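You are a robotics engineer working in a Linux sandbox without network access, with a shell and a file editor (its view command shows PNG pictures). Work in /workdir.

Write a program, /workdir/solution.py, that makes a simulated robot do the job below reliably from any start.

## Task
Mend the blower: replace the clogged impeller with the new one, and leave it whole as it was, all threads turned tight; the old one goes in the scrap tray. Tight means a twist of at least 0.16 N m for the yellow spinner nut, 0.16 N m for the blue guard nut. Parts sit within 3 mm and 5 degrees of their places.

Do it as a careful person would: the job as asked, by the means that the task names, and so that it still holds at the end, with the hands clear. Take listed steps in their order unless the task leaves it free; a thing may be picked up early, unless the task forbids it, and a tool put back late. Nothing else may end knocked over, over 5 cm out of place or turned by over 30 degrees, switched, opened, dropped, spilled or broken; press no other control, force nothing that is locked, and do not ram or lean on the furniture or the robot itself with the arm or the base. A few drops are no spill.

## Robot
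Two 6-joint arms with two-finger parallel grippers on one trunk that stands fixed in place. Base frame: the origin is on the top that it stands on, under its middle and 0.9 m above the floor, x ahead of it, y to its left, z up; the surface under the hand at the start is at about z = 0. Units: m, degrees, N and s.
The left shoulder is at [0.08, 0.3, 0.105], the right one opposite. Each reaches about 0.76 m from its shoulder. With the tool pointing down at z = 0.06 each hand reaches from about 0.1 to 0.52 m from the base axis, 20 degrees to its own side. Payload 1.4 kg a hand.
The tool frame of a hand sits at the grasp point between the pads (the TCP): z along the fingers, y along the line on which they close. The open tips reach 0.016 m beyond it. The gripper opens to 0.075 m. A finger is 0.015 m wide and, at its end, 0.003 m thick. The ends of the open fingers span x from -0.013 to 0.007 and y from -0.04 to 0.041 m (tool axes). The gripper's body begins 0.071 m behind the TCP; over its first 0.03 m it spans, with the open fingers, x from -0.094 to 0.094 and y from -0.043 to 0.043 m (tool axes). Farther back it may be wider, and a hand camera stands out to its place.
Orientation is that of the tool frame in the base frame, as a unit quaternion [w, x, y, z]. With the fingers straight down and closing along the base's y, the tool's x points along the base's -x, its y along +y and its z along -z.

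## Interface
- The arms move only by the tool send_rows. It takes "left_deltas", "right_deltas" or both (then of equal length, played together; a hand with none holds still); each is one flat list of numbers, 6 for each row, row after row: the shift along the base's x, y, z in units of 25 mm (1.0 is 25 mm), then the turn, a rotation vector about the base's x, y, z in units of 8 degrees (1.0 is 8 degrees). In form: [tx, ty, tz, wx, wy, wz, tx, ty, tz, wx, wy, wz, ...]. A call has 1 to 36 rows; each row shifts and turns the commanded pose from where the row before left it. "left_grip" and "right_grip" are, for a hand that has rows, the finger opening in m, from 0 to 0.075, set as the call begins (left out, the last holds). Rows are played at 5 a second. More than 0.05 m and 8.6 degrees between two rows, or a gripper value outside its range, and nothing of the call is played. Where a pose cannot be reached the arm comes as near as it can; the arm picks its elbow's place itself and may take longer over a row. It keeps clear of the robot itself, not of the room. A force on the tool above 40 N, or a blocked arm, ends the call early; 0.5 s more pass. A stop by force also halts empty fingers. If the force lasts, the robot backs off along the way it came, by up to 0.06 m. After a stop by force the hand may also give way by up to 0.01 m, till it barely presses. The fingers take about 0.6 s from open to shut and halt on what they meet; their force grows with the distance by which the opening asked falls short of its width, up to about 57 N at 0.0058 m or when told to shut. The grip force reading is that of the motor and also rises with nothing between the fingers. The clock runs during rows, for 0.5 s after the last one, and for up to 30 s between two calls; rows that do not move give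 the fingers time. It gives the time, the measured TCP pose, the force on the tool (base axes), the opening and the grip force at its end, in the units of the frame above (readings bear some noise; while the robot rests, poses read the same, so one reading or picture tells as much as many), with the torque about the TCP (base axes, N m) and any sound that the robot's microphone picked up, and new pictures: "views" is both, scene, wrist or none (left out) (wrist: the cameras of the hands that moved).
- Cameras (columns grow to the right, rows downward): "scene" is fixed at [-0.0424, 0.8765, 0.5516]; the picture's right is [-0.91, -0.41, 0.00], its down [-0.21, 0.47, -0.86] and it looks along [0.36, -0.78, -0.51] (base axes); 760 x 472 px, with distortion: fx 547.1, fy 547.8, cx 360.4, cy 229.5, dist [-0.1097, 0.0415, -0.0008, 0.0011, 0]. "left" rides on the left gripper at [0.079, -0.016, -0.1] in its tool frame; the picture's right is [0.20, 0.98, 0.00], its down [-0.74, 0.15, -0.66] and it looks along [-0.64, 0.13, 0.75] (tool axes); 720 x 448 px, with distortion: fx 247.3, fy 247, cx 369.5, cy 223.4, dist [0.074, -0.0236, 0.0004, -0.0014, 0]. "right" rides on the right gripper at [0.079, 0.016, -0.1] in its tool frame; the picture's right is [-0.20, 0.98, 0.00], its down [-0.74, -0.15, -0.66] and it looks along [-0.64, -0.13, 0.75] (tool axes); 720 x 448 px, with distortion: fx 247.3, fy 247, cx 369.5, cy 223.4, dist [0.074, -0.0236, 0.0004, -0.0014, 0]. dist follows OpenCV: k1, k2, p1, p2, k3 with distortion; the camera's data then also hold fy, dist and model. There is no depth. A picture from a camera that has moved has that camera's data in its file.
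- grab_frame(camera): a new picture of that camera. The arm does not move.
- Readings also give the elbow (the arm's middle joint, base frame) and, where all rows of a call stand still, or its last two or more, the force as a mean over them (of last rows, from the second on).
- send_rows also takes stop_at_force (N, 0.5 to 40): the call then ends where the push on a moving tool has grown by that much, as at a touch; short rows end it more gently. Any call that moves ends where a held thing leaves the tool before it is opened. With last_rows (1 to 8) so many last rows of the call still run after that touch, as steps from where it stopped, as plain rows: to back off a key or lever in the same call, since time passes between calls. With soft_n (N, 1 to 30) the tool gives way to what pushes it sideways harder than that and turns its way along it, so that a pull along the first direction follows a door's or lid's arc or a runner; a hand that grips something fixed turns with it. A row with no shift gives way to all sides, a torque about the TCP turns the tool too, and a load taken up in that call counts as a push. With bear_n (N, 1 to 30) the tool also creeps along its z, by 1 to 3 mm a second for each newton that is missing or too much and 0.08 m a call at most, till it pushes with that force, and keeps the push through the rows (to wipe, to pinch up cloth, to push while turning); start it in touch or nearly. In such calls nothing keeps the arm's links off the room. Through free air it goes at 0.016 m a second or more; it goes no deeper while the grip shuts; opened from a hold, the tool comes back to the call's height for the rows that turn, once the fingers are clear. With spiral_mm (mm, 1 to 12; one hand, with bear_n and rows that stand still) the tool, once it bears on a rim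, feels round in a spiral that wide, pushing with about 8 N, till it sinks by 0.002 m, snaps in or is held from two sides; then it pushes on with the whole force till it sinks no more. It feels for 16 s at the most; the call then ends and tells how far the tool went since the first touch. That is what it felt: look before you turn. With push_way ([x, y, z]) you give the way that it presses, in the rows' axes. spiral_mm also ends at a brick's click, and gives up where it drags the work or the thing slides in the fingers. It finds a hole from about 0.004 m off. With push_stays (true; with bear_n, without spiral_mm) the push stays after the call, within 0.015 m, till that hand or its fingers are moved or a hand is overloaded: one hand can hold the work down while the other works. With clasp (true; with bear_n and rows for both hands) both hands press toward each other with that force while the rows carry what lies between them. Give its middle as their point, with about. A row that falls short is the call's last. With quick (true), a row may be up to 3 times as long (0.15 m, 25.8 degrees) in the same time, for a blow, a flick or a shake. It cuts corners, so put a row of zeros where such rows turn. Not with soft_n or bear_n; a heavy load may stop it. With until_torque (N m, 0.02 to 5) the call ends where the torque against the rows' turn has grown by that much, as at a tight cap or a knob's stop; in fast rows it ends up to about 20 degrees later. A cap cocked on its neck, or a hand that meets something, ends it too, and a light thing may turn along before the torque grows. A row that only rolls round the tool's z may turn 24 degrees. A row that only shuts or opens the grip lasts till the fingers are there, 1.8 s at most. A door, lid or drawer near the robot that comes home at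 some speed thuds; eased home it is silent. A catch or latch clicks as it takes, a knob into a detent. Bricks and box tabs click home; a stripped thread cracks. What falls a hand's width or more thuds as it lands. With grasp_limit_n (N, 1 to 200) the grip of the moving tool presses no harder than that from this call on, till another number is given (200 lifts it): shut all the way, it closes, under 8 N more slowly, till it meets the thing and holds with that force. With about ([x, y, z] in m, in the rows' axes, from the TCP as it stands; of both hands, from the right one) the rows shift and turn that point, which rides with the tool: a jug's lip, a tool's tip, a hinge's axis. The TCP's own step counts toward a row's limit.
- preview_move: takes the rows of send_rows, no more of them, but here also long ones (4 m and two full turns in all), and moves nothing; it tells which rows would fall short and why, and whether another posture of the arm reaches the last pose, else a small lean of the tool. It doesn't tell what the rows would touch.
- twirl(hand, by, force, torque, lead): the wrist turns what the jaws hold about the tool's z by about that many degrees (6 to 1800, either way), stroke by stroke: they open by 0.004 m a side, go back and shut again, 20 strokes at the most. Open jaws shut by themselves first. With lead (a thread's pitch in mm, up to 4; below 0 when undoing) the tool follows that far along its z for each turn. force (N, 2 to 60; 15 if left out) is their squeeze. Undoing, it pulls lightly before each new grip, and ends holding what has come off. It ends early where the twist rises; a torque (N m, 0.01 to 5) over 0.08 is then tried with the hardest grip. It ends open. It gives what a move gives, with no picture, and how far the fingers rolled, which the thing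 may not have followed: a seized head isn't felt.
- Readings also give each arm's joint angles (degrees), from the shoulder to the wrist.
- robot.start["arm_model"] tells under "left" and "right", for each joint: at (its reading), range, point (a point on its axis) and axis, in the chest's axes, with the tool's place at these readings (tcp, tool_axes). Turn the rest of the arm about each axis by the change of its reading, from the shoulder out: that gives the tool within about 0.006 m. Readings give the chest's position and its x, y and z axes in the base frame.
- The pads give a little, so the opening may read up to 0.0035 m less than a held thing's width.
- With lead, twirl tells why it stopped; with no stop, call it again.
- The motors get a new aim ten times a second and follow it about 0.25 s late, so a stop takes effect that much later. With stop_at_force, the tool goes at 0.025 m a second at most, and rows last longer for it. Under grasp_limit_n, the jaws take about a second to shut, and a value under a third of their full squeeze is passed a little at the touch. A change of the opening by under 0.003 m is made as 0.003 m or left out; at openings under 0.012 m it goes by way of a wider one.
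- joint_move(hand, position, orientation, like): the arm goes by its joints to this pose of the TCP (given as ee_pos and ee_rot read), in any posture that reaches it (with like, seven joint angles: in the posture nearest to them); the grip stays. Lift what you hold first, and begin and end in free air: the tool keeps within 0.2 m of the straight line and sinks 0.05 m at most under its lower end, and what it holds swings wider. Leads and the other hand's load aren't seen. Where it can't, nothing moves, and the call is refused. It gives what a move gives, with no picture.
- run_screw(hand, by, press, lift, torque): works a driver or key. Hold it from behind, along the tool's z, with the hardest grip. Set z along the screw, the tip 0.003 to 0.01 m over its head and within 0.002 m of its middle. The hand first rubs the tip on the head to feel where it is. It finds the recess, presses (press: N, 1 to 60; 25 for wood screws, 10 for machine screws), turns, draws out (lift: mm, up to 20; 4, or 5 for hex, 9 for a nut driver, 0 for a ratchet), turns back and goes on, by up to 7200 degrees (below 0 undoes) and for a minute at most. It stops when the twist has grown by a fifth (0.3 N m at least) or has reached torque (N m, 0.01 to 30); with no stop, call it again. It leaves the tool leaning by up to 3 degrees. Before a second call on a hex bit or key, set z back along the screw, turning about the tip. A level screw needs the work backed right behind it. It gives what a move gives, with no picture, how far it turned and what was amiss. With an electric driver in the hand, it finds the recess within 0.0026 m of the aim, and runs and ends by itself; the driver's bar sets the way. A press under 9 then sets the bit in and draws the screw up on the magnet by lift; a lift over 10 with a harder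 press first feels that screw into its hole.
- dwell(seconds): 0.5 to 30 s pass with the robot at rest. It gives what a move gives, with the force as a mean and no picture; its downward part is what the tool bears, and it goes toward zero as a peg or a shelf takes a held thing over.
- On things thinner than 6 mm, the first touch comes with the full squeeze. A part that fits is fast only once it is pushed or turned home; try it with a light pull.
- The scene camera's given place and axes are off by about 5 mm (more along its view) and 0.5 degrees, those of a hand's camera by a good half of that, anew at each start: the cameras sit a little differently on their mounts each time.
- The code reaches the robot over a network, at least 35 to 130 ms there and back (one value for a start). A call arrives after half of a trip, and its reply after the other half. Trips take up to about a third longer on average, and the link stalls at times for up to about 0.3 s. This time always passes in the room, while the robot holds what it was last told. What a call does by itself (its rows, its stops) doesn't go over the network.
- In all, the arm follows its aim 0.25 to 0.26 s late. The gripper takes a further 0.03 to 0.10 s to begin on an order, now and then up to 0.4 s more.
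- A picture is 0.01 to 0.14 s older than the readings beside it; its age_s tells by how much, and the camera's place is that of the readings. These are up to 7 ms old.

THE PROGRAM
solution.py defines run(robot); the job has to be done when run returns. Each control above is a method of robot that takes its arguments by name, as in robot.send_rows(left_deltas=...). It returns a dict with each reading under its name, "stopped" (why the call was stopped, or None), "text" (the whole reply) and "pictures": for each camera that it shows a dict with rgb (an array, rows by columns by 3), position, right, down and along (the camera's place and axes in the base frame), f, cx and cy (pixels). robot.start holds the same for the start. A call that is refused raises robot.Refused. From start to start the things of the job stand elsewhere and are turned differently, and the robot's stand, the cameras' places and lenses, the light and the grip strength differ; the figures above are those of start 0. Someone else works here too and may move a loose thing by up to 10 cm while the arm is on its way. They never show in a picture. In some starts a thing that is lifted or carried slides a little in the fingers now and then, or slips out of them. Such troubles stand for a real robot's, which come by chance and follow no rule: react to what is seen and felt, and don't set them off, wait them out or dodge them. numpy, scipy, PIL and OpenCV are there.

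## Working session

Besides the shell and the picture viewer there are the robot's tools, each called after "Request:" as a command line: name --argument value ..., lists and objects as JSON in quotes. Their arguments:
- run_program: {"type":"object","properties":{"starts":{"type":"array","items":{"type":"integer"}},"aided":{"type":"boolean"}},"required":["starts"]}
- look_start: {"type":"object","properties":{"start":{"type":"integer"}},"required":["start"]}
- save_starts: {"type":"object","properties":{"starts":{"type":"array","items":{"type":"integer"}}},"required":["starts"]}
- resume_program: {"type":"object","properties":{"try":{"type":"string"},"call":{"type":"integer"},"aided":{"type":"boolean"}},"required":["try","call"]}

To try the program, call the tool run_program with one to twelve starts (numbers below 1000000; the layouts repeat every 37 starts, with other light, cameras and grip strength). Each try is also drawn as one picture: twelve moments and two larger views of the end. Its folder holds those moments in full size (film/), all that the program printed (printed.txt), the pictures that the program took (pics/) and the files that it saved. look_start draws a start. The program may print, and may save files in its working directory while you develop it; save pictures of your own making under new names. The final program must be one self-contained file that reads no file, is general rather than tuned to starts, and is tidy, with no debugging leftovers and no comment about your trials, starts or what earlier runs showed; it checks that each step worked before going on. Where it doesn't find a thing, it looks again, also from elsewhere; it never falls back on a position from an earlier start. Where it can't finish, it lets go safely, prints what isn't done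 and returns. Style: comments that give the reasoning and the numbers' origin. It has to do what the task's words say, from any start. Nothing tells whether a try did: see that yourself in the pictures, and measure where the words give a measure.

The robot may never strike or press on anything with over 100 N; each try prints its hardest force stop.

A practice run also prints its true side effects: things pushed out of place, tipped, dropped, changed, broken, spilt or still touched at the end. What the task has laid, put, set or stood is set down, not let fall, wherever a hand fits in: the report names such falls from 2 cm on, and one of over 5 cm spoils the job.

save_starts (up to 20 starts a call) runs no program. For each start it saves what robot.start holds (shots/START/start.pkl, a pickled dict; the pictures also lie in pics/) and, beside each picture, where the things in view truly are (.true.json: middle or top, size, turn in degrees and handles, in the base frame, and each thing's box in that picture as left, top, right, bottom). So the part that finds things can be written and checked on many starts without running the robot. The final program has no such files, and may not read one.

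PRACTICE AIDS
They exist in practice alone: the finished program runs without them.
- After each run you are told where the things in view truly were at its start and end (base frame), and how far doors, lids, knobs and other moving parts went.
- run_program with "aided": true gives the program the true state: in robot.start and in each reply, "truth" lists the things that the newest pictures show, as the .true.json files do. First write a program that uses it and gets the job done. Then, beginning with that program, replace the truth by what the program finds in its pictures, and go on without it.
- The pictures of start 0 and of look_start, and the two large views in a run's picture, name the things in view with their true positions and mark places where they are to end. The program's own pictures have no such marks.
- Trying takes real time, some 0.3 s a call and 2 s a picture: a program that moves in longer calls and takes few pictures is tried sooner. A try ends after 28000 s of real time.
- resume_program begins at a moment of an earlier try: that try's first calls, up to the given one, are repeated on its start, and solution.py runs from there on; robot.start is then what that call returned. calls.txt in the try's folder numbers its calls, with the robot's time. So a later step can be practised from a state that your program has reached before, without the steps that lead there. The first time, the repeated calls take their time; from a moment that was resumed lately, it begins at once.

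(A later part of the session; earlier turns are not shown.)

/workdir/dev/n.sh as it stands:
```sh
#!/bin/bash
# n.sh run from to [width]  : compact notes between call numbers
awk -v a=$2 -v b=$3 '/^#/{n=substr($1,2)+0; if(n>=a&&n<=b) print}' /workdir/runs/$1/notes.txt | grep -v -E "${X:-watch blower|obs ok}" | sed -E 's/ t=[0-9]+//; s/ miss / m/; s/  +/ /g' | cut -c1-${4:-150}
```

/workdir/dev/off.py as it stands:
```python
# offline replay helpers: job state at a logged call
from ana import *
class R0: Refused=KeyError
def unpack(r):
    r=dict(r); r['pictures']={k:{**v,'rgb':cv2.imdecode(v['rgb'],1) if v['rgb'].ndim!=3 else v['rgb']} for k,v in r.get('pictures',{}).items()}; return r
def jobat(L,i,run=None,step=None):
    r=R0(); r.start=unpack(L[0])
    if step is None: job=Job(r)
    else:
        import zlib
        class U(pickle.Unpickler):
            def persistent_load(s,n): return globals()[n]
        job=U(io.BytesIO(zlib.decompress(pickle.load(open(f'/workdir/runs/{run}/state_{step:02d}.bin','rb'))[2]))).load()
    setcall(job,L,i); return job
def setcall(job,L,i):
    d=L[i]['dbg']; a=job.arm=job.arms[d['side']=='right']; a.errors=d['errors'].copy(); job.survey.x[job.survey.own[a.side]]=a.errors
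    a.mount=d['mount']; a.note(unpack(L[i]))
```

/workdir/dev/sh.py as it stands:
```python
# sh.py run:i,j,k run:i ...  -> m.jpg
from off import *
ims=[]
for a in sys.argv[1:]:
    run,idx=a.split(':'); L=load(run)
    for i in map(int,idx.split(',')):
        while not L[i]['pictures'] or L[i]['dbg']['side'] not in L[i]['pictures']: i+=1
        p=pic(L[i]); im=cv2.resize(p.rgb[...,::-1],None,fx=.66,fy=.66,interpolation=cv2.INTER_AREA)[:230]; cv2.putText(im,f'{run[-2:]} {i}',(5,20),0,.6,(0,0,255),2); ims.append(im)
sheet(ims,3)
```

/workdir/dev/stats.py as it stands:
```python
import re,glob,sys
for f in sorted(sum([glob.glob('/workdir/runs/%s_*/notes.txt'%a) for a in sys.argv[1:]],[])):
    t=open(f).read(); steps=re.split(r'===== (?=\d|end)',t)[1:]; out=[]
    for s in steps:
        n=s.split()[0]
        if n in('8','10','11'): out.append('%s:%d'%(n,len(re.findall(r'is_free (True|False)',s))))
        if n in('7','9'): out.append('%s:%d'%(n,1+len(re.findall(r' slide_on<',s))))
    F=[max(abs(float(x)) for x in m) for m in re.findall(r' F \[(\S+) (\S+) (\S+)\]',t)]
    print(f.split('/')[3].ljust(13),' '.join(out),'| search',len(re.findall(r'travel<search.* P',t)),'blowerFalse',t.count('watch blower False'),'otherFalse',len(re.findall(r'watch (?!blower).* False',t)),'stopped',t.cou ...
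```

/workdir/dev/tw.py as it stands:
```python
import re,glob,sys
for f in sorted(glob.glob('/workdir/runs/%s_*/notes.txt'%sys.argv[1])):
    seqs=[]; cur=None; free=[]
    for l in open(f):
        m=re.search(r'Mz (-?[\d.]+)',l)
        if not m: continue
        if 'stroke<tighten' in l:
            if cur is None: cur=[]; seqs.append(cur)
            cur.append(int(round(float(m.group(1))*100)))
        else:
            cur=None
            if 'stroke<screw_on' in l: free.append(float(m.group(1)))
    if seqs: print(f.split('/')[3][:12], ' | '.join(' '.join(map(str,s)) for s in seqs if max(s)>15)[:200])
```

Request:
run_program --starts '[370,377,378,379,382,395,372,375,383,384,396,400]'

```text
start 370: the program ran to its end; ended at 1057 s after 524 calls; force stops 0; side effects: none; picture: runs/037_start370/film.png
truly, at the start (base frame, m): spare hood blower middle [0.292, 0.127, 0.064], turned -51.0 degrees; new impeller middle [0.218, 0.414, 0.026], turned 67.0 degrees; grey inlet guard middle [0.284, 0.121, 0.128], turned -51.0 degrees; yellow spinner nut middle [0.284, 0.121, 0.093], turned -51.0 degrees; blue guard nut middle [0.221, 0.197, 0.129], turned -51.0 degrees; blue guard nut middle [0.346, 0.045, 0.129], turned -51.0 degrees; clogged impeller middle [0.284, 0.121, 0.075], turned -51.0 degrees; scrap tray top [0.437, 0.417, 0.004], turned -86.0 degrees; new grease filter middle [0.39, -0.293, 0.004], its own corners [[0.212, -0.033, 0.005], [0.212, -0.555, 0.005], [0.569, -0.555, 0.005], [0.569, -0.032, 0.005]], 100% lying open; new carbon filter middle [0.378, -0.305, 0.002], its own corners [[0.199, -0.045, 0.002], [0.2, -0.567, 0.002], [0.557, -0.567, 0.002], [0.558, -0.044, 0.002]], 100% lying open; scrap tray middle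 [0.437, 0.417, 0.015], turned -86.0 degrees; saucepan middle [0.635, 0.28, 0.067], turned -90.0 degrees; scrubbing brush middle [0.665, -0.26, 0.042], turned -95.0 degrees; sponge middle [0.655, -0.393, 0.016]; washing-up liquid middle [0.68, -0.14, 0.113], turned -80.0 degrees; measuring jug middle [0.65, 0.56, 0.073], turned 110.0 degrees
truly, at the end (base frame, m): spare hood blower middle [0.29, 0.128, 0.064], turned -51.0 degrees; new impeller middle [0.281, 0.122, 0.075], turned -8.0 degrees; grey inlet guard middle [0.281, 0.121, 0.128], turned -51.0 degrees; blue guard nut middle [0.343, 0.045, 0.129], turned -52.0 degrees; clogged impeller middle [0.431, 0.417, 0.03], turned -35.0 degrees; scrap tray middle [0.437, 0.417, 0.015], turned -86.0 degrees; new carbon filter middle [0.378, -0.305, 0.002], its own corners [[0.199, -0.045, 0.002], [0.2, -0.567, 0.002], [0.557, -0.567, 0.002], [0.558, -0.044, 0.002]], 100% lying open; new grease filter middle [0.39, -0.293, 0.004], its own corners [[0.212, -0.033, 0.005], [0.212, -0.555, 0.005], [0.569, -0.555, 0.005], [0.569, -0.032, 0.005]], 100% lying open
truly, parts that move: dial turns from 0 (shut) to 355 (open) degrees: 0 at the start, 0 to 0 on the way, 0 at the end
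ended at step 12 1057.3

start 377: the program ran to its end; ended at 1067 s after 497 calls; force stops 0; side effects: none; picture: runs/037_start377/film.png
truly, at the start (base frame, m): spare hood blower middle [0.26, 0.133, 0.064], turned -68.0 degrees; new impeller middle [0.203, 0.352, 0.026], turned 85.0 degrees; grey inlet guard middle [0.25, 0.13, 0.128], turned -68.0 degrees; yellow spinner nut middle [0.25, 0.13, 0.093], turned -68.0 degrees; blue guard nut middle [0.213, 0.22, 0.129], turned -68.0 degrees; blue guard nut middle [0.287, 0.039, 0.129], turned -68.0 degrees; clogged impeller middle [0.25, 0.13, 0.075], turned -68.0 degrees; scrap tray top [0.438, 0.393, 0.004], turned -86.0 degrees; new grease filter middle [0.39, -0.293, 0.004], its own corners [[0.212, -0.033, 0.005], [0.212, -0.555, 0.005], [0.569, -0.555, 0.005], [0.569, -0.032, 0.005]], 100% lying open; new carbon filter middle [0.378, -0.305, 0.002], its own corners [[0.199, -0.045, 0.002], [0.2, -0.567, 0.002], [0.557, -0.567, 0.002], [0.558, -0.044, 0.002]], 100% lying open; scrap tray middle [0.438, 0.393, 0.015], turned -86.0 degrees; saucepan middle [0.635, 0.28, 0.067], turned -90.0 degrees; scrubbing brush middle [0.665, -0.26, 0.042], turned -95.0 degrees; sponge middle [0.655, -0.393, 0.016]; washing-up liquid middle [0.68, -0.14, 0.113], turned -80.0 degrees; measuring jug middle [0.65, 0.56, 0.073], turned 110.0 degrees
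truly, at the end (base frame, m): spare hood blower middle [0.26, 0.134, 0.064], turned -69.0 degrees; new impeller middle [0.251, 0.131, 0.075], turned 101.0 degrees; grey inlet guard middle [0.251, 0.13, 0.128], turned -70.0 degrees; yellow spinner nut middle [0.251, 0.131, 0.093], turned 102.0 degrees; blue guard nut middle [0.216, 0.222, 0.129], turned -135.0 degrees; blue guard nut middle [0.285, 0.039, 0.129], turned 164.0 degrees; clogged impeller middle [0.434, 0.393, 0.03], turned -32.0 degrees; scrap tray middle [0.438, 0.393, 0.015], turned -86.0 degrees; new carbon filter middle [0.378, -0.305, 0.002], its own corners [[0.199, -0.045, 0.002], [0.2, -0.567, 0.002], [0.557, -0.567, 0.002], [0.558, -0.044, 0.002]], 100% lying open; new grease filter middle [0.39, -0.293, 0.004], its own corners [[0.212, -0.033, 0.005], [0.212, -0.555, 0.005], [0.569, -0.555, 0.005], [0.569, -0.032, 0.005]], 100% lying open
truly, parts that move: dial turns from 0 (shut) to 355 (open) degrees: 0 at the start, 0 to 0 on the way, 0 at the end
ended at step 12 1066.9

start 378: the program ran to its end; ended at 1220 s after 591 calls; force stops 0; side effects: none; picture: runs/037_start378/film.png
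truly, at the start (base frame, m): spare hood blower middle [0.206, -0.1, 0.064], turned -102.0 degrees; new impeller middle [0.204, 0.211, 0.026], turned -43.0 degrees; grey inlet guard middle [0.196, -0.098, 0.128], turned -102.0 degrees; yellow spinner nut middle [0.196, -0.098, 0.093], turned -102.0 degrees; blue guard nut middle [0.216, -0.002, 0.129], turned -102.0 degrees; blue guard nut middle [0.176, -0.193, 0.129], turned -102.0 degrees; clogged impeller middle [0.196, -0.098, 0.075], turned -102.0 degrees; scrap tray top [0.39, 0.17, 0.004], turned -99.0 degrees; scrap tray middle [0.39, 0.17, 0.015], turned -99.0 degrees; measuring jug middle [0.65, 0.31, 0.073], turned 110.0 degrees; new grease filter middle [0.39, -0.543, 0.004], its own corners [[0.212, -0.283, 0.005], [0.212, -0.805, 0.005], [0.569, -0.805, 0.005], [0.569, -0.282, 0.005]], 100% lying open; new carbon filter middle [0.378, -0.555, 0.002], its own corners [[0.199, -0.295, 0.002], [0.2, -0.817, 0.002], [0.557, -0.817, 0.002], [0.558, -0.294, 0.002]], 100% lying open; washing-up liquid middle [0.68, -0.39, 0.113], turned -80.0 degrees; dial middle [0.7, -0.3, 0.048], turned to 0.0 degrees (shut 0.0, open 355.0); kitchen timer middle [0.7, -0.3, 0.017], turned -90.0 degrees; saucepan middle [0.635, 0.03, 0.067], turned -90.0 degrees
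truly, at the end (base frame, m): spare hood blower middle [0.204, -0.1, 0.064], turned -101.0 degrees; new impeller middle [0.194, -0.098, 0.075], turned -140.0 degrees; grey inlet guard middle [0.194, -0.099, 0.128], turned -102.0 degrees; yellow spinner nut middle [0.193, -0.098, 0.093], turned 92.0 degrees; blue guard nut middle [0.213, -0.002, 0.129], turned -163.0 degrees; clogged impeller middle [0.392, 0.168, 0.03], turned -53.0 degrees; scrap tray top [0.39, 0.17, 0.004], turned -99.0 degrees; new carbon filter middle [0.378, -0.555, 0.002], its own corners [[0.199, -0.295, 0.002], [0.2, -0.817, 0.002], [0.557, -0.817, 0.002], [0.558, -0.294, 0.002]], 100% lying open; new grease filter middle [0.39, -0.543, 0.004], its own corners [[0.212, -0.283, 0.005], [0.212, -0.805, 0.005], [0.569, -0.805, 0.005], [0.569, -0.282, 0.005]], 100% lying open
truly, parts that move: dial turns from 0 (shut) to 355 (open) degrees: 0 at the start, 0 to 0 on the way, 0 at the end
Setback: there is no way to grip the blue nut #369
ended at step 12 1220.1

start 379: the program ran to its end; ended at 1067 s after 502 calls; force stops 0; side effects: none; picture: runs/037_start379/film.png
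truly, at the start (base frame, m): spare hood blower middle [0.389, 0.156, 0.064], turned -111.0 degrees; new impeller middle [0.202, 0.432, 0.026], turned 168.0 degrees; grey inlet guard middle [0.38, 0.159, 0.128], turned -111.0 degrees; yellow spinner nut middle [0.38, 0.159, 0.093], turned -111.0 degrees; blue guard nut middle [0.415, 0.251, 0.129], turned -111.0 degrees; blue guard nut middle [0.344, 0.068, 0.129], turned -111.0 degrees; clogged impeller middle [0.38, 0.159, 0.075], turned -111.0 degrees; scrap tray top [0.417, 0.443, 0.004], turned -91.0 degrees; new grease filter middle [0.39, -0.293, 0.004], its own corners [[0.212, -0.033, 0.005], [0.212, -0.555, 0.005], [0.569, -0.555, 0.005], [0.569, -0.032, 0.005]], 100% lying open; new carbon filter middle [0.378, -0.305, 0.002], its own corners [[0.199, -0.045, 0.002], [0.2, -0.567, 0.002], [0.557, -0.567, 0.002], [0.558, -0.044, 0.002]], 100% lying open; scrap tray middle [0.417, 0.443, 0.015], turned -91.0 degrees; scrubbing brush middle [0.665, -0.26, 0.042], turned -95.0 degrees; sponge middle [0.655, -0.393, 0.016]; washing-up liquid middle [0.68, -0.14, 0.113], turned -80.0 degrees; saucepan middle [0.635, 0.28, 0.067], turned -90.0 degrees; teaspoon middle [0.05, 0.12, 0.007], turned -86.0 degrees
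truly, at the end (base frame, m): spare hood blower middle [0.391, 0.156, 0.064], turned -113.0 degrees; new impeller middle [0.381, 0.16, 0.075], turned 60.0 degrees; grey inlet guard middle [0.381, 0.159, 0.128], turned -113.0 degrees; yellow spinner nut middle [0.381, 0.16, 0.093], turned -55.0 degrees; blue guard nut middle [0.419, 0.25, 0.129], turned -88.0 degrees; blue guard nut middle [0.344, 0.069, 0.129], turned -140.0 degrees; clogged impeller middle [0.414, 0.442, 0.03], turned -67.0 degrees; scrap tray top [0.417, 0.443, 0.004], turned -91.0 degrees; scrap tray middle [0.417, 0.443, 0.015], turned -91.0 degrees; new carbon filter middle [0.378, -0.305, 0.002], its own corners [[0.199, -0.045, 0.002], [0.2, -0.567, 0.002], [0.557, -0.567, 0.002], [0.558, -0.044, 0.002]], 100% lying open; new grease filter middle [0.39, -0.293, 0.004], its own corners [[0.212, -0.033, 0.005], [0.212, -0.555, 0.005], [0.569, -0.555, 0.005], [0.569, -0.032, 0.005]], 100% lying open
truly, parts that move: dial turns from 0 (shut) to 355 (open) degrees: 0 at the start, 0 to 0 on the way, 0 at the end
ended at step 12 1066.5

start 382: the program ran to its end; ended at 1109 s after 526 calls; force stops 0; side effects: none; picture: runs/037_start382/film.png
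truly, at the start (base frame, m): spare hood blower middle [0.263, 0.12, 0.064], turned -68.0 degrees; new impeller middle [0.198, 0.411, 0.026], turned 80.0 degrees; grey inlet guard middle [0.253, 0.116, 0.128], turned -68.0 degrees; yellow spinner nut middle [0.253, 0.116, 0.093], turned -68.0 degrees; blue guard nut middle [0.216, 0.207, 0.129], turned -68.0 degrees; blue guard nut middle [0.29, 0.026, 0.129], turned -68.0 degrees; clogged impeller middle [0.253, 0.116, 0.075], turned -68.0 degrees; scrap tray top [0.42, 0.355, 0.004], turned -89.0 degrees; new grease filter middle [0.39, -0.293, 0.004], its own corners [[0.212, -0.033, 0.005], [0.212, -0.555, 0.005], [0.569, -0.555, 0.005], [0.569, -0.032, 0.005]], 100% lying open; new carbon filter middle [0.378, -0.305, 0.002], its own corners [[0.199, -0.045, 0.002], [0.2, -0.567, 0.002], [0.557, -0.567, 0.002], [0.558, -0.044, 0.002]], 100% lying open; scrap tray middle [0.42, 0.355, 0.015], turned -89.0 degrees; saucepan middle [0.635, 0.28, 0.067], turned -90.0 degrees; scrubbing brush middle [0.665, -0.26, 0.042], turned -95.0 degrees; sponge middle [0.655, -0.393, 0.016]; washing-up liquid middle [0.68, -0.14, 0.113], turned -80.0 degrees; measuring jug middle [0.65, 0.56, 0.073], turned 110.0 degrees
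truly, at the end (base frame, m): spare hood blower middle [0.264, 0.122, 0.064], turned -69.0 degrees; new impeller middle [0.254, 0.118, 0.075], turned -25.0 degrees; grey inlet guard middle [0.255, 0.118, 0.128], turned -69.0 degrees; yellow spinner nut middle [0.254, 0.118, 0.093], turned 108.0 degrees; blue guard nut middle [0.219, 0.209, 0.129], turned 97.0 degrees; blue guard nut middle [0.289, 0.026, 0.129], turned -102.0 degrees; clogged impeller middle [0.417, 0.354, 0.03], turned -34.0 degrees; new carbon filter middle [0.378, -0.305, 0.002], its own corners [[0.199, -0.045, 0.002], [0.2, -0.567, 0.002], [0.557, -0.567, 0.002], [0.558, -0.044, 0.002]], 100% lying open; scrap tray middle [0.42, 0.355, 0.015], turned -89.0 degrees; new grease filter middle [0.39, -0.293, 0.004], its own corners [[0.212, -0.033, 0.005], [0.212, -0.555, 0.005], [0.569, -0.555, 0.005], [0.569, -0.032, 0.005]], 100% lying open
truly, parts that move: dial turns from 0 (shut) to 355 (open) degrees: 0 at the start, 0 to 0 on the way, 0 at the end
ended at step 12 1109.3

start 395: the program ran to its end; ended at 1032 s after 488 calls; force stops 0; side effects: none; picture: runs/037_start395/film.png
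truly, at the start (base frame, m): spare hood blower middle [0.25, 0.109, 0.064], turned -91.0 degrees; new impeller middle [0.213, 0.453, 0.026], turned -56.0 degrees; grey inlet guard middle [0.24, 0.109, 0.128], turned -91.0 degrees; yellow spinner nut middle [0.24, 0.109, 0.093], turned -91.0 degrees; blue guard nut middle [0.241, 0.207, 0.129], turned -91.0 degrees; blue guard nut middle [0.238, 0.011, 0.129], turned -91.0 degrees; clogged impeller middle [0.24, 0.109, 0.075], turned -91.0 degrees; scrap tray top [0.401, 0.418, 0.004], turned -78.0 degrees; new grease filter middle [0.39, -0.293, 0.004], its own corners [[0.212, -0.033, 0.005], [0.212, -0.555, 0.005], [0.569, -0.555, 0.005], [0.569, -0.032, 0.005]], 100% lying open; new carbon filter middle [0.378, -0.305, 0.002], its own corners [[0.199, -0.045, 0.002], [0.2, -0.567, 0.002], [0.557, -0.567, 0.002], [0.558, -0.044, 0.002]], 100% lying open; scrap tray middle [0.401, 0.418, 0.015], turned -78.0 degrees; saucepan middle [0.635, 0.28, 0.067], turned -90.0 degrees; scrubbing brush middle [0.665, -0.26, 0.042], turned -95.0 degrees; sponge middle [0.655, -0.393, 0.016]; washing-up liquid middle [0.68, -0.14, 0.113], turned -80.0 degrees; measuring jug middle [0.65, 0.56, 0.073], turned 110.0 degrees
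truly, at the end (base frame, m): spare hood blower middle [0.249, 0.112, 0.064], turned -91.0 degrees; new impeller middle [0.238, 0.112, 0.075], turned -149.0 degrees; grey inlet guard middle [0.238, 0.112, 0.128], turned -91.0 degrees; yellow spinner nut middle [0.238, 0.112, 0.093], turned 99.0 degrees; blue guard nut middle [0.24, 0.21, 0.129], turned -140.0 degrees; blue guard nut middle [0.237, 0.014, 0.129], turned -105.0 degrees; clogged impeller middle [0.397, 0.418, 0.03], turned -25.0 degrees; scrap tray top [0.401, 0.419, 0.004], turned -78.0 degrees; scrap tray middle [0.401, 0.419, 0.015], turned -78.0 degrees; new carbon filter middle [0.378, -0.305, 0.002], its own corners [[0.199, -0.045, 0.002], [0.2, -0.567, 0.002], [0.557, -0.567, 0.002], [0.558, -0.044, 0.002]], 100% lying open; new grease filter middle [0.39, -0.293, 0.004], its own corners [[0.212, -0.033, 0.005], [0.212, -0.555, 0.005], [0.569, -0.555, 0.005], [0.569, -0.032, 0.005]], 100% lying open
ended at step 12 1031.5

start 372: the program ran to its end; ended at 1120 s after 516 calls; force stops 0; side effects: none; picture: runs/037_start372/film.png
truly, at the start (base frame, m): spare hood blower middle [0.31, -0.125, 0.064], turned -111.0 degrees; new impeller middle [0.152, 0.094, 0.026], turned -113.0 degrees; grey inlet guard middle [0.3, -0.121, 0.128], turned -111.0 degrees; yellow spinner nut middle [0.3, -0.121, 0.093], turned -111.0 degrees; blue guard nut middle [0.336, -0.03, 0.129], turned -111.0 degrees; blue guard nut middle [0.264, -0.212, 0.129], turned -111.0 degrees; clogged impeller middle [0.3, -0.121, 0.075], turned -111.0 degrees; scrap tray top [0.354, 0.166, 0.004], turned -74.0 degrees; scrap tray middle [0.354, 0.166, 0.015], turned -74.0 degrees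; measuring jug middle [0.6, 0.26, 0.073], turned 110.0 degrees; dial middle [0.65, -0.35, 0.048], turned to 0.0 degrees (shut 0.0, open 355.0); washing-up liquid middle [0.63, -0.44, 0.113], turned -80.0 degrees; kitchen timer middle [0.65, -0.35, 0.017], turned -90.0 degrees; new grease filter middle [0.34, -0.593, 0.004], its own corners [[0.162, -0.333, 0.005], [0.162, -0.855, 0.005], [0.519, -0.855, 0.005], [0.519, -0.332, 0.005]], 100% lying open; saucepan middle [0.585, -0.02, 0.067], turned -90.0 degrees; new carbon filter middle [0.328, -0.605, 0.002], its own corners [[0.149, -0.345, 0.002], [0.15, -0.867, 0.002], [0.507, -0.867, 0.002], [0.508, -0.344, 0.002]], 100% lying open
truly, at the end (base frame, m): spare hood blower middle [0.314, -0.127, 0.064], turned -113.0 degrees; new impeller middle [0.305, -0.123, 0.075], turned -175.0 degrees; grey inlet guard middle [0.305, -0.123, 0.128], turned -113.0 degrees; yellow spinner nut middle [0.305, -0.123, 0.093], turned -8.0 degrees; blue guard nut middle [0.342, -0.032, 0.129], turned -154.0 degrees; blue guard nut middle [0.267, -0.213, 0.129], turned -88.0 degrees; clogged impeller middle [0.35, 0.169, 0.03], turned -30.0 degrees; scrap tray top [0.354, 0.166, 0.004], turned -74.0 degrees; new carbon filter middle [0.328, -0.605, 0.002], its own corners [[0.149, -0.345, 0.002], [0.15, -0.867, 0.002], [0.507, -0.867, 0.002], [0.508, -0.344, 0.002]], 100% lying open; new grease filter middle [0.34, -0.593, 0.004], its own corners [[0.162, -0.333, 0.005], [0.162, -0.855, 0.005], [0.519, -0.855, 0.005], [0.519, -0.332, 0.005]], 100% lying open; teaspoon middle [0.0, -0.18, 0.007], turned -86.0 degrees
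truly, parts that move: dial turns from 0 (shut) to 355 (open) degrees: 0 at the start, 0 to 0 on the way, 0 at the end; top drawer unit drawer slides from 0 (shut) to 475 (open) mm: 0 at the start, 0 to 0 on the way, 0 at the end
ended at step 12 1119.8

start 375: the program ran to its end; ended at 1384 s after 678 calls; force stops 0; side effects: none; picture: runs/037_start375/film.png
truly, at the start (base frame, m): spare hood blower middle [0.255, -0.093, 0.064], turned -109.0 degrees; new impeller middle [0.246, 0.205, 0.026], turned 18.0 degrees; grey inlet guard middle [0.245, -0.09, 0.128], turned -109.0 degrees; yellow spinner nut middle [0.245, -0.09, 0.093], turned -109.0 degrees; blue guard nut middle [0.277, 0.003, 0.129], turned -109.0 degrees; blue guard nut middle [0.214, -0.183, 0.129], turned -109.0 degrees; clogged impeller middle [0.245, -0.09, 0.075], turned -109.0 degrees; scrap tray top [0.431, 0.202, 0.004], turned -102.0 degrees; scrap tray middle [0.431, 0.202, 0.015], turned -102.0 degrees; measuring jug middle [0.65, 0.31, 0.073], turned 110.0 degrees; new grease filter middle [0.39, -0.543, 0.004], its own corners [[0.212, -0.283, 0.005], [0.212, -0.805, 0.005], [0.569, -0.805, 0.005], [0.569, -0.282, 0.005]], 100% lying open; new carbon filter middle [0.378, -0.555, 0.002], its own corners [[0.199, -0.295, 0.002], [0.2, -0.817, 0.002], [0.557, -0.817, 0.002], [0.558, -0.294, 0.002]], 100% lying open; washing-up liquid middle [0.68, -0.39, 0.113], turned -80.0 degrees; dial middle [0.7, -0.3, 0.048], turned to 0.0 degrees (shut 0.0, open 355.0); kitchen timer middle [0.7, -0.3, 0.017], turned -90.0 degrees; saucepan middle [0.635, 0.03, 0.067], turned -90.0 degrees
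truly, at the end (base frame, m): spare hood blower middle [0.258, -0.092, 0.064], turned -110.0 degrees; new impeller middle [0.248, -0.089, 0.075], turned -105.0 degrees; grey inlet guard middle [0.249, -0.088, 0.128], turned -110.0 degrees; yellow spinner nut middle [0.248, -0.088, 0.093], turned 4.0 degrees; blue guard nut middle [0.281, 0.004, 0.129], turned -128.0 degrees; blue guard nut middle [0.215, -0.181, 0.129], turned -48.0 degrees; clogged impeller middle [0.437, 0.185, 0.03], turned -48.0 degrees; scrap tray top [0.431, 0.202, 0.004], turned -102.0 degrees; new carbon filter middle [0.378, -0.555, 0.002], its own corners [[0.199, -0.295, 0.002], [0.2, -0.817, 0.002], [0.557, -0.817, 0.002], [0.558, -0.294, 0.002]], 100% lying open; new grease filter middle [0.39, -0.543, 0.004], its own corners [[0.212, -0.283, 0.005], [0.212, -0.805, 0.005], [0.569, -0.805, 0.005], [0.569, -0.282, 0.005]], 100% lying open; teaspoon middle [0.05, -0.13, 0.007], turned -86.0 degrees
truly, parts that move: dial turns from 0 (shut) to 355 (open) degrees: 0 at the start, 0 to 0 on the way, 0 at the end
Setback: the new impeller has to be gripped anew #247
Setback: the yellow nut left the fingers #297
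Setback: the yellow nut left the fingers #313
ended at step 12 1383.8

start 383: the program ran to its end; ended at 1113 s after 505 calls; force stops 0; side effects: none; picture: runs/037_start383/film.png
truly, at the start (base frame, m): spare hood blower middle [0.216, 0.116, 0.064], turned -107.0 degrees; new impeller middle [0.239, 0.38, 0.026], turned -171.0 degrees; grey inlet guard middle [0.206, 0.119, 0.128], turned -107.0 degrees; yellow spinner nut middle [0.206, 0.119, 0.093], turned -107.0 degrees; blue guard nut middle [0.236, 0.213, 0.129], turned -107.0 degrees; blue guard nut middle [0.177, 0.026, 0.129], turned -107.0 degrees; clogged impeller middle [0.206, 0.119, 0.075], turned -107.0 degrees; scrap tray top [0.414, 0.467, 0.004], turned -82.0 degrees; new grease filter middle [0.39, -0.293, 0.004], its own corners [[0.212, -0.033, 0.005], [0.212, -0.555, 0.005], [0.569, -0.555, 0.005], [0.569, -0.032, 0.005]], 100% lying open; new carbon filter middle [0.378, -0.305, 0.002], its own corners [[0.199, -0.045, 0.002], [0.2, -0.567, 0.002], [0.557, -0.567, 0.002], [0.558, -0.044, 0.002]], 100% lying open; scrap tray middle [0.414, 0.467, 0.015], turned -82.0 degrees; saucepan middle [0.635, 0.28, 0.067], turned -90.0 degrees; scrubbing brush middle [0.665, -0.26, 0.042], turned -95.0 degrees; sponge middle [0.655, -0.393, 0.016]; washing-up liquid middle [0.68, -0.14, 0.113], turned -80.0 degrees; measuring jug middle [0.65, 0.56, 0.073], turned 110.0 degrees
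truly, at the end (base frame, m): spare hood blower middle [0.223, 0.117, 0.064], turned -112.0 degrees; new impeller middle [0.214, 0.121, 0.075], turned 91.0 degrees; grey inlet guard middle [0.214, 0.121, 0.128], turned -112.0 degrees; yellow spinner nut middle [0.214, 0.121, 0.093], turned 173.0 degrees; blue guard nut middle [0.251, 0.212, 0.129], turned -94.0 degrees; blue guard nut middle [0.177, 0.03, 0.129], turned 71.0 degrees; clogged impeller middle [0.411, 0.467, 0.03], turned -33.0 degrees; top drawer unit drawer middle [0.157, -0.477, -0.122], slid to 0.0 (shut 0.0, open 0.475); scrap tray middle [0.414, 0.467, 0.015], turned -82.0 degrees; new carbon filter middle [0.378, -0.305, 0.002], its own corners [[0.199, -0.045, 0.002], [0.2, -0.567, 0.002], [0.557, -0.567, 0.002], [0.558, -0.044, 0.002]], 100% lying open; new grease filter middle [0.39, -0.293, 0.004], its own corners [[0.212, -0.033, 0.005], [0.212, -0.555, 0.005], [0.569, -0.555, 0.005], [0.569, -0.032, 0.005]], 100% lying open
truly, parts that move: top drawer unit drawer slides from 0 (shut) to 475 (open) mm: 0 at the start, 0 to 0 on the way, 0 at the end; dial turns from 0 (shut) to 355 (open) degrees: 0 at the start, 0 to 0 on the way, 0 at the end
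ended at step 12 1113.3

start 384: the program ran to its end; ended at 1477 s after 495 calls; force stops 0; side effects: blower spinner on the floor; picture: runs/037_start384/film.png
truly, at the start (base frame, m): spare hood blower middle [0.23, 0.127, 0.064], turned -23.0 degrees; new impeller middle [0.183, 0.444, 0.026], turned 165.0 degrees; grey inlet guard middle [0.226, 0.117, 0.128], turned -23.0 degrees; blue guard nut middle [0.135, 0.155, 0.129], turned -23.0 degrees; blue guard nut middle [0.316, 0.08, 0.129], turned -23.0 degrees; clogged impeller middle [0.226, 0.117, 0.075], turned -23.0 degrees; scrap tray top [0.397, 0.457, 0.004], turned -22.0 degrees; new grease filter middle [0.39, -0.293, 0.004], its own corners [[0.212, -0.033, 0.005], [0.212, -0.555, 0.005], [0.569, -0.555, 0.005], [0.569, -0.032, 0.005]], 100% lying open; new carbon filter middle [0.378, -0.305, 0.002], its own corners [[0.199, -0.045, 0.002], [0.2, -0.567, 0.002], [0.557, -0.567, 0.002], [0.558, -0.044, 0.002]], 100% lying open; scrap tray middle [0.397, 0.457, 0.015], turned -22.0 degrees; saucepan middle [0.635, 0.28, 0.067], turned -90.0 degrees; scrubbing brush middle [0.665, -0.26, 0.042], turned -95.0 degrees; sponge middle [0.655, -0.393, 0.016]; washing-up liquid middle [0.68, -0.14, 0.113], turned -80.0 degrees; measuring jug middle [0.65, 0.56, 0.073], turned 110.0 degrees; dial middle [0.7, -0.05, 0.048], turned to 0.0 degrees (shut 0.0, open 355.0)
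truly, at the end (base frame, m): spare hood blower middle [0.229, 0.127, 0.064], turned -22.0 degrees; new impeller middle [0.226, 0.118, 0.075], turned 134.0 degrees; grey inlet guard middle [0.238, 0.596, 0.012], turned 84.0 degrees; blue guard nut middle [0.325, 0.28, 0.008], turned -18.0 degrees; blue guard nut middle [0.29, 0.342, 0.008], turned -36.0 degrees; clogged impeller middle [0.394, 0.458, 0.03], turned 71.0 degrees; scrap tray top [0.397, 0.457, 0.004], turned -22.0 degrees; scrap tray middle [0.397, 0.457, 0.015], turned -22.0 degrees; new carbon filter middle [0.378, -0.305, 0.002], its own corners [[0.199, -0.045, 0.002], [0.2, -0.567, 0.002], [0.557, -0.567, 0.002], [0.558, -0.044, 0.002]], 100% lying open; new grease filter middle [0.39, -0.293, 0.004], its own corners [[0.212, -0.033, 0.005], [0.212, -0.555, 0.005], [0.569, -0.555, 0.005], [0.569, -0.032, 0.005]], 100% lying open
truly, parts that move: dial turns from 0 (shut) to 355 (open) degrees: 0 at the start, 0 to 0 on the way, 0 at the end; top drawer unit drawer slides from 0 (shut) to 475 (open) mm: 0 at the start, 0 to 0 on the way, 0 at the end
Setback: the clogged impeller left the fingers #203
Setback: the new impeller left the fingers #242
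Setback: the yellow nut left the fingers #324
Setback: the yellow nut is nowhere to be seen #352
Setback: the yellow nut is nowhere to be seen #380
Setback: the yellow nut is nowhere to be seen #408
Setback: the yellow nut is nowhere to be seen #436
Setback: the yellow nut is nowhere to be seen #464
Setback: the yellow nut is nowhere to be seen #492
NOT DONE screw the spinner nut on tight
ended at step 8 1476.9

start 396: the program ran to its end; ended at 1095 s after 510 calls; force stops 0; side effects: none; picture: runs/037_start396/film.png
truly, at the start (base frame, m): spare hood blower middle [0.321, -0.074, 0.064], turned -73.0 degrees; new impeller middle [0.158, 0.161, 0.026], turned 103.0 degrees; grey inlet guard middle [0.311, -0.077, 0.128], turned -73.0 degrees; yellow spinner nut middle [0.311, -0.077, 0.093], turned -73.0 degrees; blue guard nut middle [0.283, 0.017, 0.129], turned -73.0 degrees; blue guard nut middle [0.34, -0.171, 0.129], turned -73.0 degrees; clogged impeller middle [0.311, -0.077, 0.075], turned -73.0 degrees; scrap tray top [0.379, 0.194, 0.004], turned -94.0 degrees; scrap tray middle [0.379, 0.194, 0.015], turned -94.0 degrees; measuring jug middle [0.6, 0.31, 0.073], turned 110.0 degrees; washing-up liquid middle [0.63, -0.39, 0.113], turned -80.0 degrees; dial middle [0.65, -0.3, 0.048], turned to 0.0 degrees (shut 0.0, open 355.0); kitchen timer middle [0.65, -0.3, 0.017], turned -90.0 degrees; new grease filter middle [0.34, -0.543, 0.004], its own corners [[0.162, -0.283, 0.005], [0.162, -0.805, 0.005], [0.519, -0.805, 0.005], [0.519, -0.282, 0.005]], 100% lying open; saucepan middle [0.585, 0.03, 0.067], turned -90.0 degrees; new carbon filter middle [0.328, -0.555, 0.002], its own corners [[0.149, -0.295, 0.002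], [0.15, -0.817, 0.002], [0.507, -0.817, 0.002], [0.508, -0.294, 0.002]], 100% lying open
truly, at the end (base frame, m): spare hood blower middle [0.323, -0.075, 0.064], turned -74.0 degrees; new impeller middle [0.313, -0.078, 0.075], turned 65.0 degrees; grey inlet guard middle [0.313, -0.078, 0.128], turned -74.0 degrees; yellow spinner nut middle [0.313, -0.078, 0.093], turned 30.0 degrees; blue guard nut middle [0.285, 0.016, 0.129], turned 4.0 degrees; blue guard nut middle [0.34, -0.172, 0.129], turned 103.0 degrees; clogged impeller middle [0.386, 0.19, 0.03], turned -46.0 degrees; scrap tray top [0.379, 0.194, 0.004], turned -94.0 degrees; new carbon filter middle [0.328, -0.555, 0.002], its own corners [[0.149, -0.295, 0.002], [0.15, -0.817, 0.002], [0.507, -0.817, 0.002], [0.508, -0.294, 0.002]], 100% lying open; new grease filter middle [0.34, -0.543, 0.004], its own corners [[0.162, -0.283, 0.005], [0.162, -0.805, 0.005], [0.519, -0.805, 0.005], [0.519, -0.282, 0.005]], 100% lying open; top drawer unit drawer middle [0.107, -0.727, -0.122], slid to 0.0 (shut 0.0, open 0.475)
truly, parts that move: dial turns from 0 (shut) to 355 (open) degrees: 0 at the start, 0 to 0 on the way, 0 at the end; top drawer unit drawer slides from 0 (shut) to 475 (open) mm: 0 at the start, 0 to 0 on the way, 0 at the end; second drawer unit drawer slides from 0 (shut) to 475 (open) mm: 0 at the start, 0 to 0 on the way, 0 at the end
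ended at step 12 1094.8

start 400: the program ran to its end; ended at 1058 s after 514 calls; force stops 0; side effects: none; picture: runs/037_start400/film.png
truly, at the start (base frame, m): spare hood blower middle [0.272, -0.089, 0.064], turned -86.0 degrees; new impeller middle [0.212, 0.128, 0.026], turned -51.0 degrees; grey inlet guard middle [0.262, -0.09, 0.128], turned -86.0 degrees; yellow spinner nut middle [0.262, -0.09, 0.093], turned -86.0 degrees; blue guard nut middle [0.255, 0.008, 0.129], turned -86.0 degrees; blue guard nut middle [0.269, -0.187, 0.129], turned -86.0 degrees; clogged impeller middle [0.262, -0.09, 0.075], turned -86.0 degrees; scrap tray top [0.41, 0.133, 0.004], turned -85.0 degrees; scrap tray middle [0.41, 0.133, 0.015], turned -85.0 degrees; measuring jug middle [0.65, 0.31, 0.073], turned 110.0 degrees; new grease filter middle [0.39, -0.543, 0.004], its own corners [[0.212, -0.283, 0.005], [0.212, -0.805, 0.005], [0.569, -0.805, 0.005], [0.569, -0.282, 0.005]], 100% lying open; new carbon filter middle [0.378, -0.555, 0.002], its own corners [[0.199, -0.295, 0.002], [0.2, -0.817, 0.002], [0.557, -0.817, 0.002], [0.558, -0.294, 0.002]], 100% lying open; washing-up liquid middle [0.68, -0.39, 0.113], turned -80.0 degrees; dial middle [0.7, -0.3, 0.048], turned to 0.0 degrees (shut 0.0, open 355.0); kitchen timer middle [0.7, -0.3, 0.017], turned -90.0 degrees; saucepan middle [0.635, 0.03, 0.067], turned -90.0 degrees
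truly, at the end (base frame, m): spare hood blower middle [0.275, -0.088, 0.064], turned -88.0 degrees; new impeller middle [0.264, -0.088, 0.075], turned -76.0 degrees; grey inlet guard middle [0.265, -0.088, 0.128], turned -88.0 degrees; yellow spinner nut middle [0.265, -0.089, 0.093], turned 50.0 degrees; blue guard nut middle [0.261, 0.009, 0.129], turned -84.0 degrees; blue guard nut middle [0.268, -0.187, 0.129], turned -29.0 degrees; clogged impeller middle [0.409, 0.138, 0.03], turned -42.0 degrees; scrap tray top [0.41, 0.133, 0.004], turned -85.0 degrees; new carbon filter middle [0.378, -0.555, 0.002], its own corners [[0.199, -0.295, 0.002], [0.2, -0.817, 0.002], [0.557, -0.817, 0.002], [0.558, -0.294, 0.002]], 100% lying open; new grease filter middle [0.39, -0.543, 0.004], its own corners [[0.212, -0.283, 0.005], [0.212, -0.805, 0.005], [0.569, -0.805, 0.005], [0.569, -0.282, 0.005]], 100% lying open; teaspoon middle [0.05, -0.13, 0.007], turned -86.0 degrees
truly, parts that move: dial turns from 0 (shut) to 355 (open) degrees: 0 at the start, 0 to 0 on the way, 0 at the end
ended at step 12 1057.8
```

```bash
cd /workdir/dev; python3 tw.py 037 | cut -c1-150; python3 stats.py 037 | cut -c1-120; ./n.sh 037_start384 316 330 175; sed -n '324,326p' ../runs/037_start384/calls.txt | cut -c1-260; for r in 370 378 375; do echo -n "037_start$r:"; grep -a -E '^#[0-9]+ t=[0-9]+ let_go<screw_on.*w[0-9.]+ P' ../runs/037_start$r/notes.txt | sed -E 's/^#([0-9]+).*/\1/' | paste -sd, ; done > /tmp/a.txt; python3 sh.py $(cat /tmp/a.txt) 037_start384:322,326,328
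```

```text
037_start370 13 13 11 16 8 0 22 24 37 34 35 37 45 | 12 14 19 12 2 18 16 27 28 32 41 44 | 7 8 16 26 19 27 29 35 35 38 45
037_start372 7 12 13 21 26 31 38 45 | 9 3 20 14 20 19 23 28 28 27 33 43 52 | 14 13 15 18 27 25 30 31 30 22 29 32 37 44
037_start375 9 10 14 22 21 27 26 34 35 56 | 6 10 13 24 19 25 27 30 44 44 | 12 14 13 16 20 19 29 32 35 40 44
037_start377 13 17 20 19 27 30 37 35 42 54 | 4 16 14 | 23 21 27 46 35 | 6 12 17 32 19 18 33 30 36 40 51
037_start378 9 12 5 19 25 7 17 18 27 26 32 44 44 | 14 21 23 33 31 36 41 45 | 14 14 15 20 25 24 24 42 37 36 38 28 18 11 36 43 46
037_start379 12 20 16 23 28 26 32 38 39 47 | 9 15 18 34 30 27 40 46 | 7 6 11 8 16 17 17 | 17 32 23 22 33 49
037_start382 12 14 20 22 24 21 29 43 48 | 8 11 19 19 16 26 28 38 44 | 8 14 9 15 22 21 26 34 33 34 36 47
037_start383 11 12 15 18 37 30 36 34 40 49 | 6 9 12 17 27 27 34 38 43 | 11 15 20 18 24 26 39 45
037_start395 11 20 17 18 28 24 36 36 39 54 | 10 18 7 20 27 36 37 41 46 | 14 10 20 21 26 24 27 | 23 36 36 45
037_start396 13 21 15 20 23 29 31 39 47 | 11 9 16 13 19 28 27 37 38 43 | 12 9 9 18 14 25 33 34 33 34 40 49
037_start400 8 13 20 27 31 27 33 36 41 49 | 9 18 14 22 15 27 27 43 43 | 8 11 18 18 19 25 25 38 35 39 50
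037_start370  7:1 8:1 9:1 10:1 11:1 | search 0 blowerFalse 0 otherFalse 0 stopped 0 Fmax 12 setb 0
037_start372  7:1 8:1 9:1 10:1 11:1 | search 0 blowerFalse 1 otherFalse 0 stopped 0 Fmax 12 setb 0
037_start375  7:1 8:1 9:1 10:1 11:1 | search 2 blowerFalse 1 otherFalse 0 stopped 2 Fmax 13 setb 3
037_start377  7:1 8:1 9:1 10:1 11:1 | search 0 blowerFalse 0 otherFalse 0 stopped 0 Fmax 12 setb 0
037_start378  7:1 8:1 9:1 10:1 11:1 | search 0 blowerFalse 1 otherFalse 0 stopped 0 Fmax 11 setb 1
037_start379  7:1 8:1 9:1 10:1 11:1 | search 0 blowerFalse 0 otherFalse 0 stopped 0 Fmax 12 setb 0
037_start382  7:1 8:1 9:1 10:1 11:1 | search 0 blowerFalse 0 otherFalse 0 stopped 0 Fmax 14 setb 0
037_start383  7:1 8:1 9:1 10:1 11:1 | search 3 blowerFalse 0 otherFalse 3 stopped 0 Fmax 11 setb 0
037_start384  7:1 8:0 | search 135 blowerFalse 0 otherFalse 133 stopped 3 Fmax 13 setb 9
037_start395  7:1 8:1 9:1 10:1 11:1 | search 0 blowerFalse 0 otherFalse 0 stopped 0 Fmax 14 setb 0
037_start396  7:1 8:1 9:1 10:1 11:1 | search 0 blowerFalse 1 otherFalse 0 stopped 0 Fmax 13 setb 0
037_start400  7:1 8:1 9:1 10:1 11:1 | search 0 blowerFalse 1 otherFalse 0 stopped 0 Fmax 13 setb 0
#316 travel<approach l [231.7 117.6 199.9] y-68 l18 m[0.8 -1.5 -0.1 -0.0 0.0 -0.2] F [-1.1 1.2 -2.4] Mz -0.01 w42.1 
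#317 travel<approach l [89.1 583.4 201.4] y84 l12 m[0.4 -1.3 1.4 -0.2 -0.0 -0.2] F [0.6 -1.4 -1.7] Mz -0.01 w42.1 
#318 travel<approach l [88.6 582.4 78.6] y84 l0 m[-0.2 -2.2 2.3 -0.0 0.1 0.1] F [0.4 0.5 0.7] Mz -0.03 w42.1 P 
#318 watch yellow nut True 
#319 travel<approach l [88.5 584.8 41.0] y84 l0 m[0.1 -1.2 2.7 0.0 0.1 -0.0] F [-0.8 0.7 0.9] Mz 0.00 w42.1 P 
#319 watch yellow nut True 
#320 approach<take l [88.5 583.9 18.0] y84 l0 m[-0.3 -1.8 1.6 -0.0 0.1 0.1] F [-1.0 0.2 0.5] Mz -0.01 w42.1 
#321 settle<approach l [88.8 585.8 16.6] y84 l0 m[-0.1 0.1 0.2 -0.1 0.0 -0.1] F [-0.2 -2.0 2.1] Mz -0.03 w42.1 
#322 pick<take l [89.1 586.9 16.2] y84 l0 m[0.2 1.2 -0.2 0.1 0.0 -0.1] F [-0.2 -0.4 0.4] Mz -0.01 w25.0 
#323 lift<pick l [89.3 585.7 40.0] y84 l0 m[0.5 -0.0 -1.3 -0.1 0.1 0.1] F [0.5 0.8 -1.7] Mz 0.00 w25.0 P 
#323 held share 0.80 n 24 [-1.1 0.4 0.5 -0.1 0.1 0.0] to seat [-139.8 470.4 -58.6 0.1 0.1 106.4] tilt 0.1 
#324 travel<line_up l [88.7 588.2 200.3] y84 l13 m[-0.6 2.5 0.3 0.1 -0.1 0.2] F [-0.3 -1.6 -1.7] Mz -0.03 w0.0 heard: thud, thud, thud | stopped in row 6 (left hand): the held
#324 !!!!! SETBACK the yellow nut left the fingers | check_load<send<line<travel<line_up
#325 back_off<<module> l [88.8 588.2 200.4] y84 l13 m[0.4 2.3 -0.9 0.0 -0.1 -0.1] F [-0.0 0.4 0.6] Mz 0.00 w42.1 
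#326 back_off<<module> l [88.8 589.8 199.3] y84 l13 m[0.1 1.6 -1.1 -0.0 -0.0 0.0] F [-0.3 -1.3 0.3] Mz 0.00 w42.1 
#327 travel<search l [89.5 590.4 199.3] y84 l13 m[0.6 0.7 -0.7 -0.0 -0.1 0.1] F [0.7 -2.1 -0.8] Mz 0.02 w42.1 P 
#327 astray yellow nut None 0.00 
#327 watch yellow nut False 
#328 travel<search l [89.3 589.5 199.9] y163 l13 m[0.5 -0.3 -0.1 0.1 0.2 -0.4] F [-0.1 -0.2 -0.6] Mz -0.01 w42.1 P 
#328 astray yellow nut None 0.00 
#328 watch yellow nut False 
#329 travel<search l [87.6 589.0 199.7] y5 l13 m[-1.3 -0.8 -0.3 0.0 -0.1 0.0] F [0.2 -0.5 -0.9] Mz 0.02 w42.1 P 
#329 astray yellow nut None 0.00 
#329 watch yellow nut False 
#330 travel<search l [228.5 114.9 199.2] y-47 l12 m[-0.7 -0.6 -0.8 -0.1 0.2 0.0] F [0.8 -0.9 1.2] Mz 0.00 w42.1 P 
#330 astray yellow nut None 0.00 
#330 watch yellow nut False 
324 670.3 s send_rows
325 671.5 s send_rows
326 672.4 s send_rows
```

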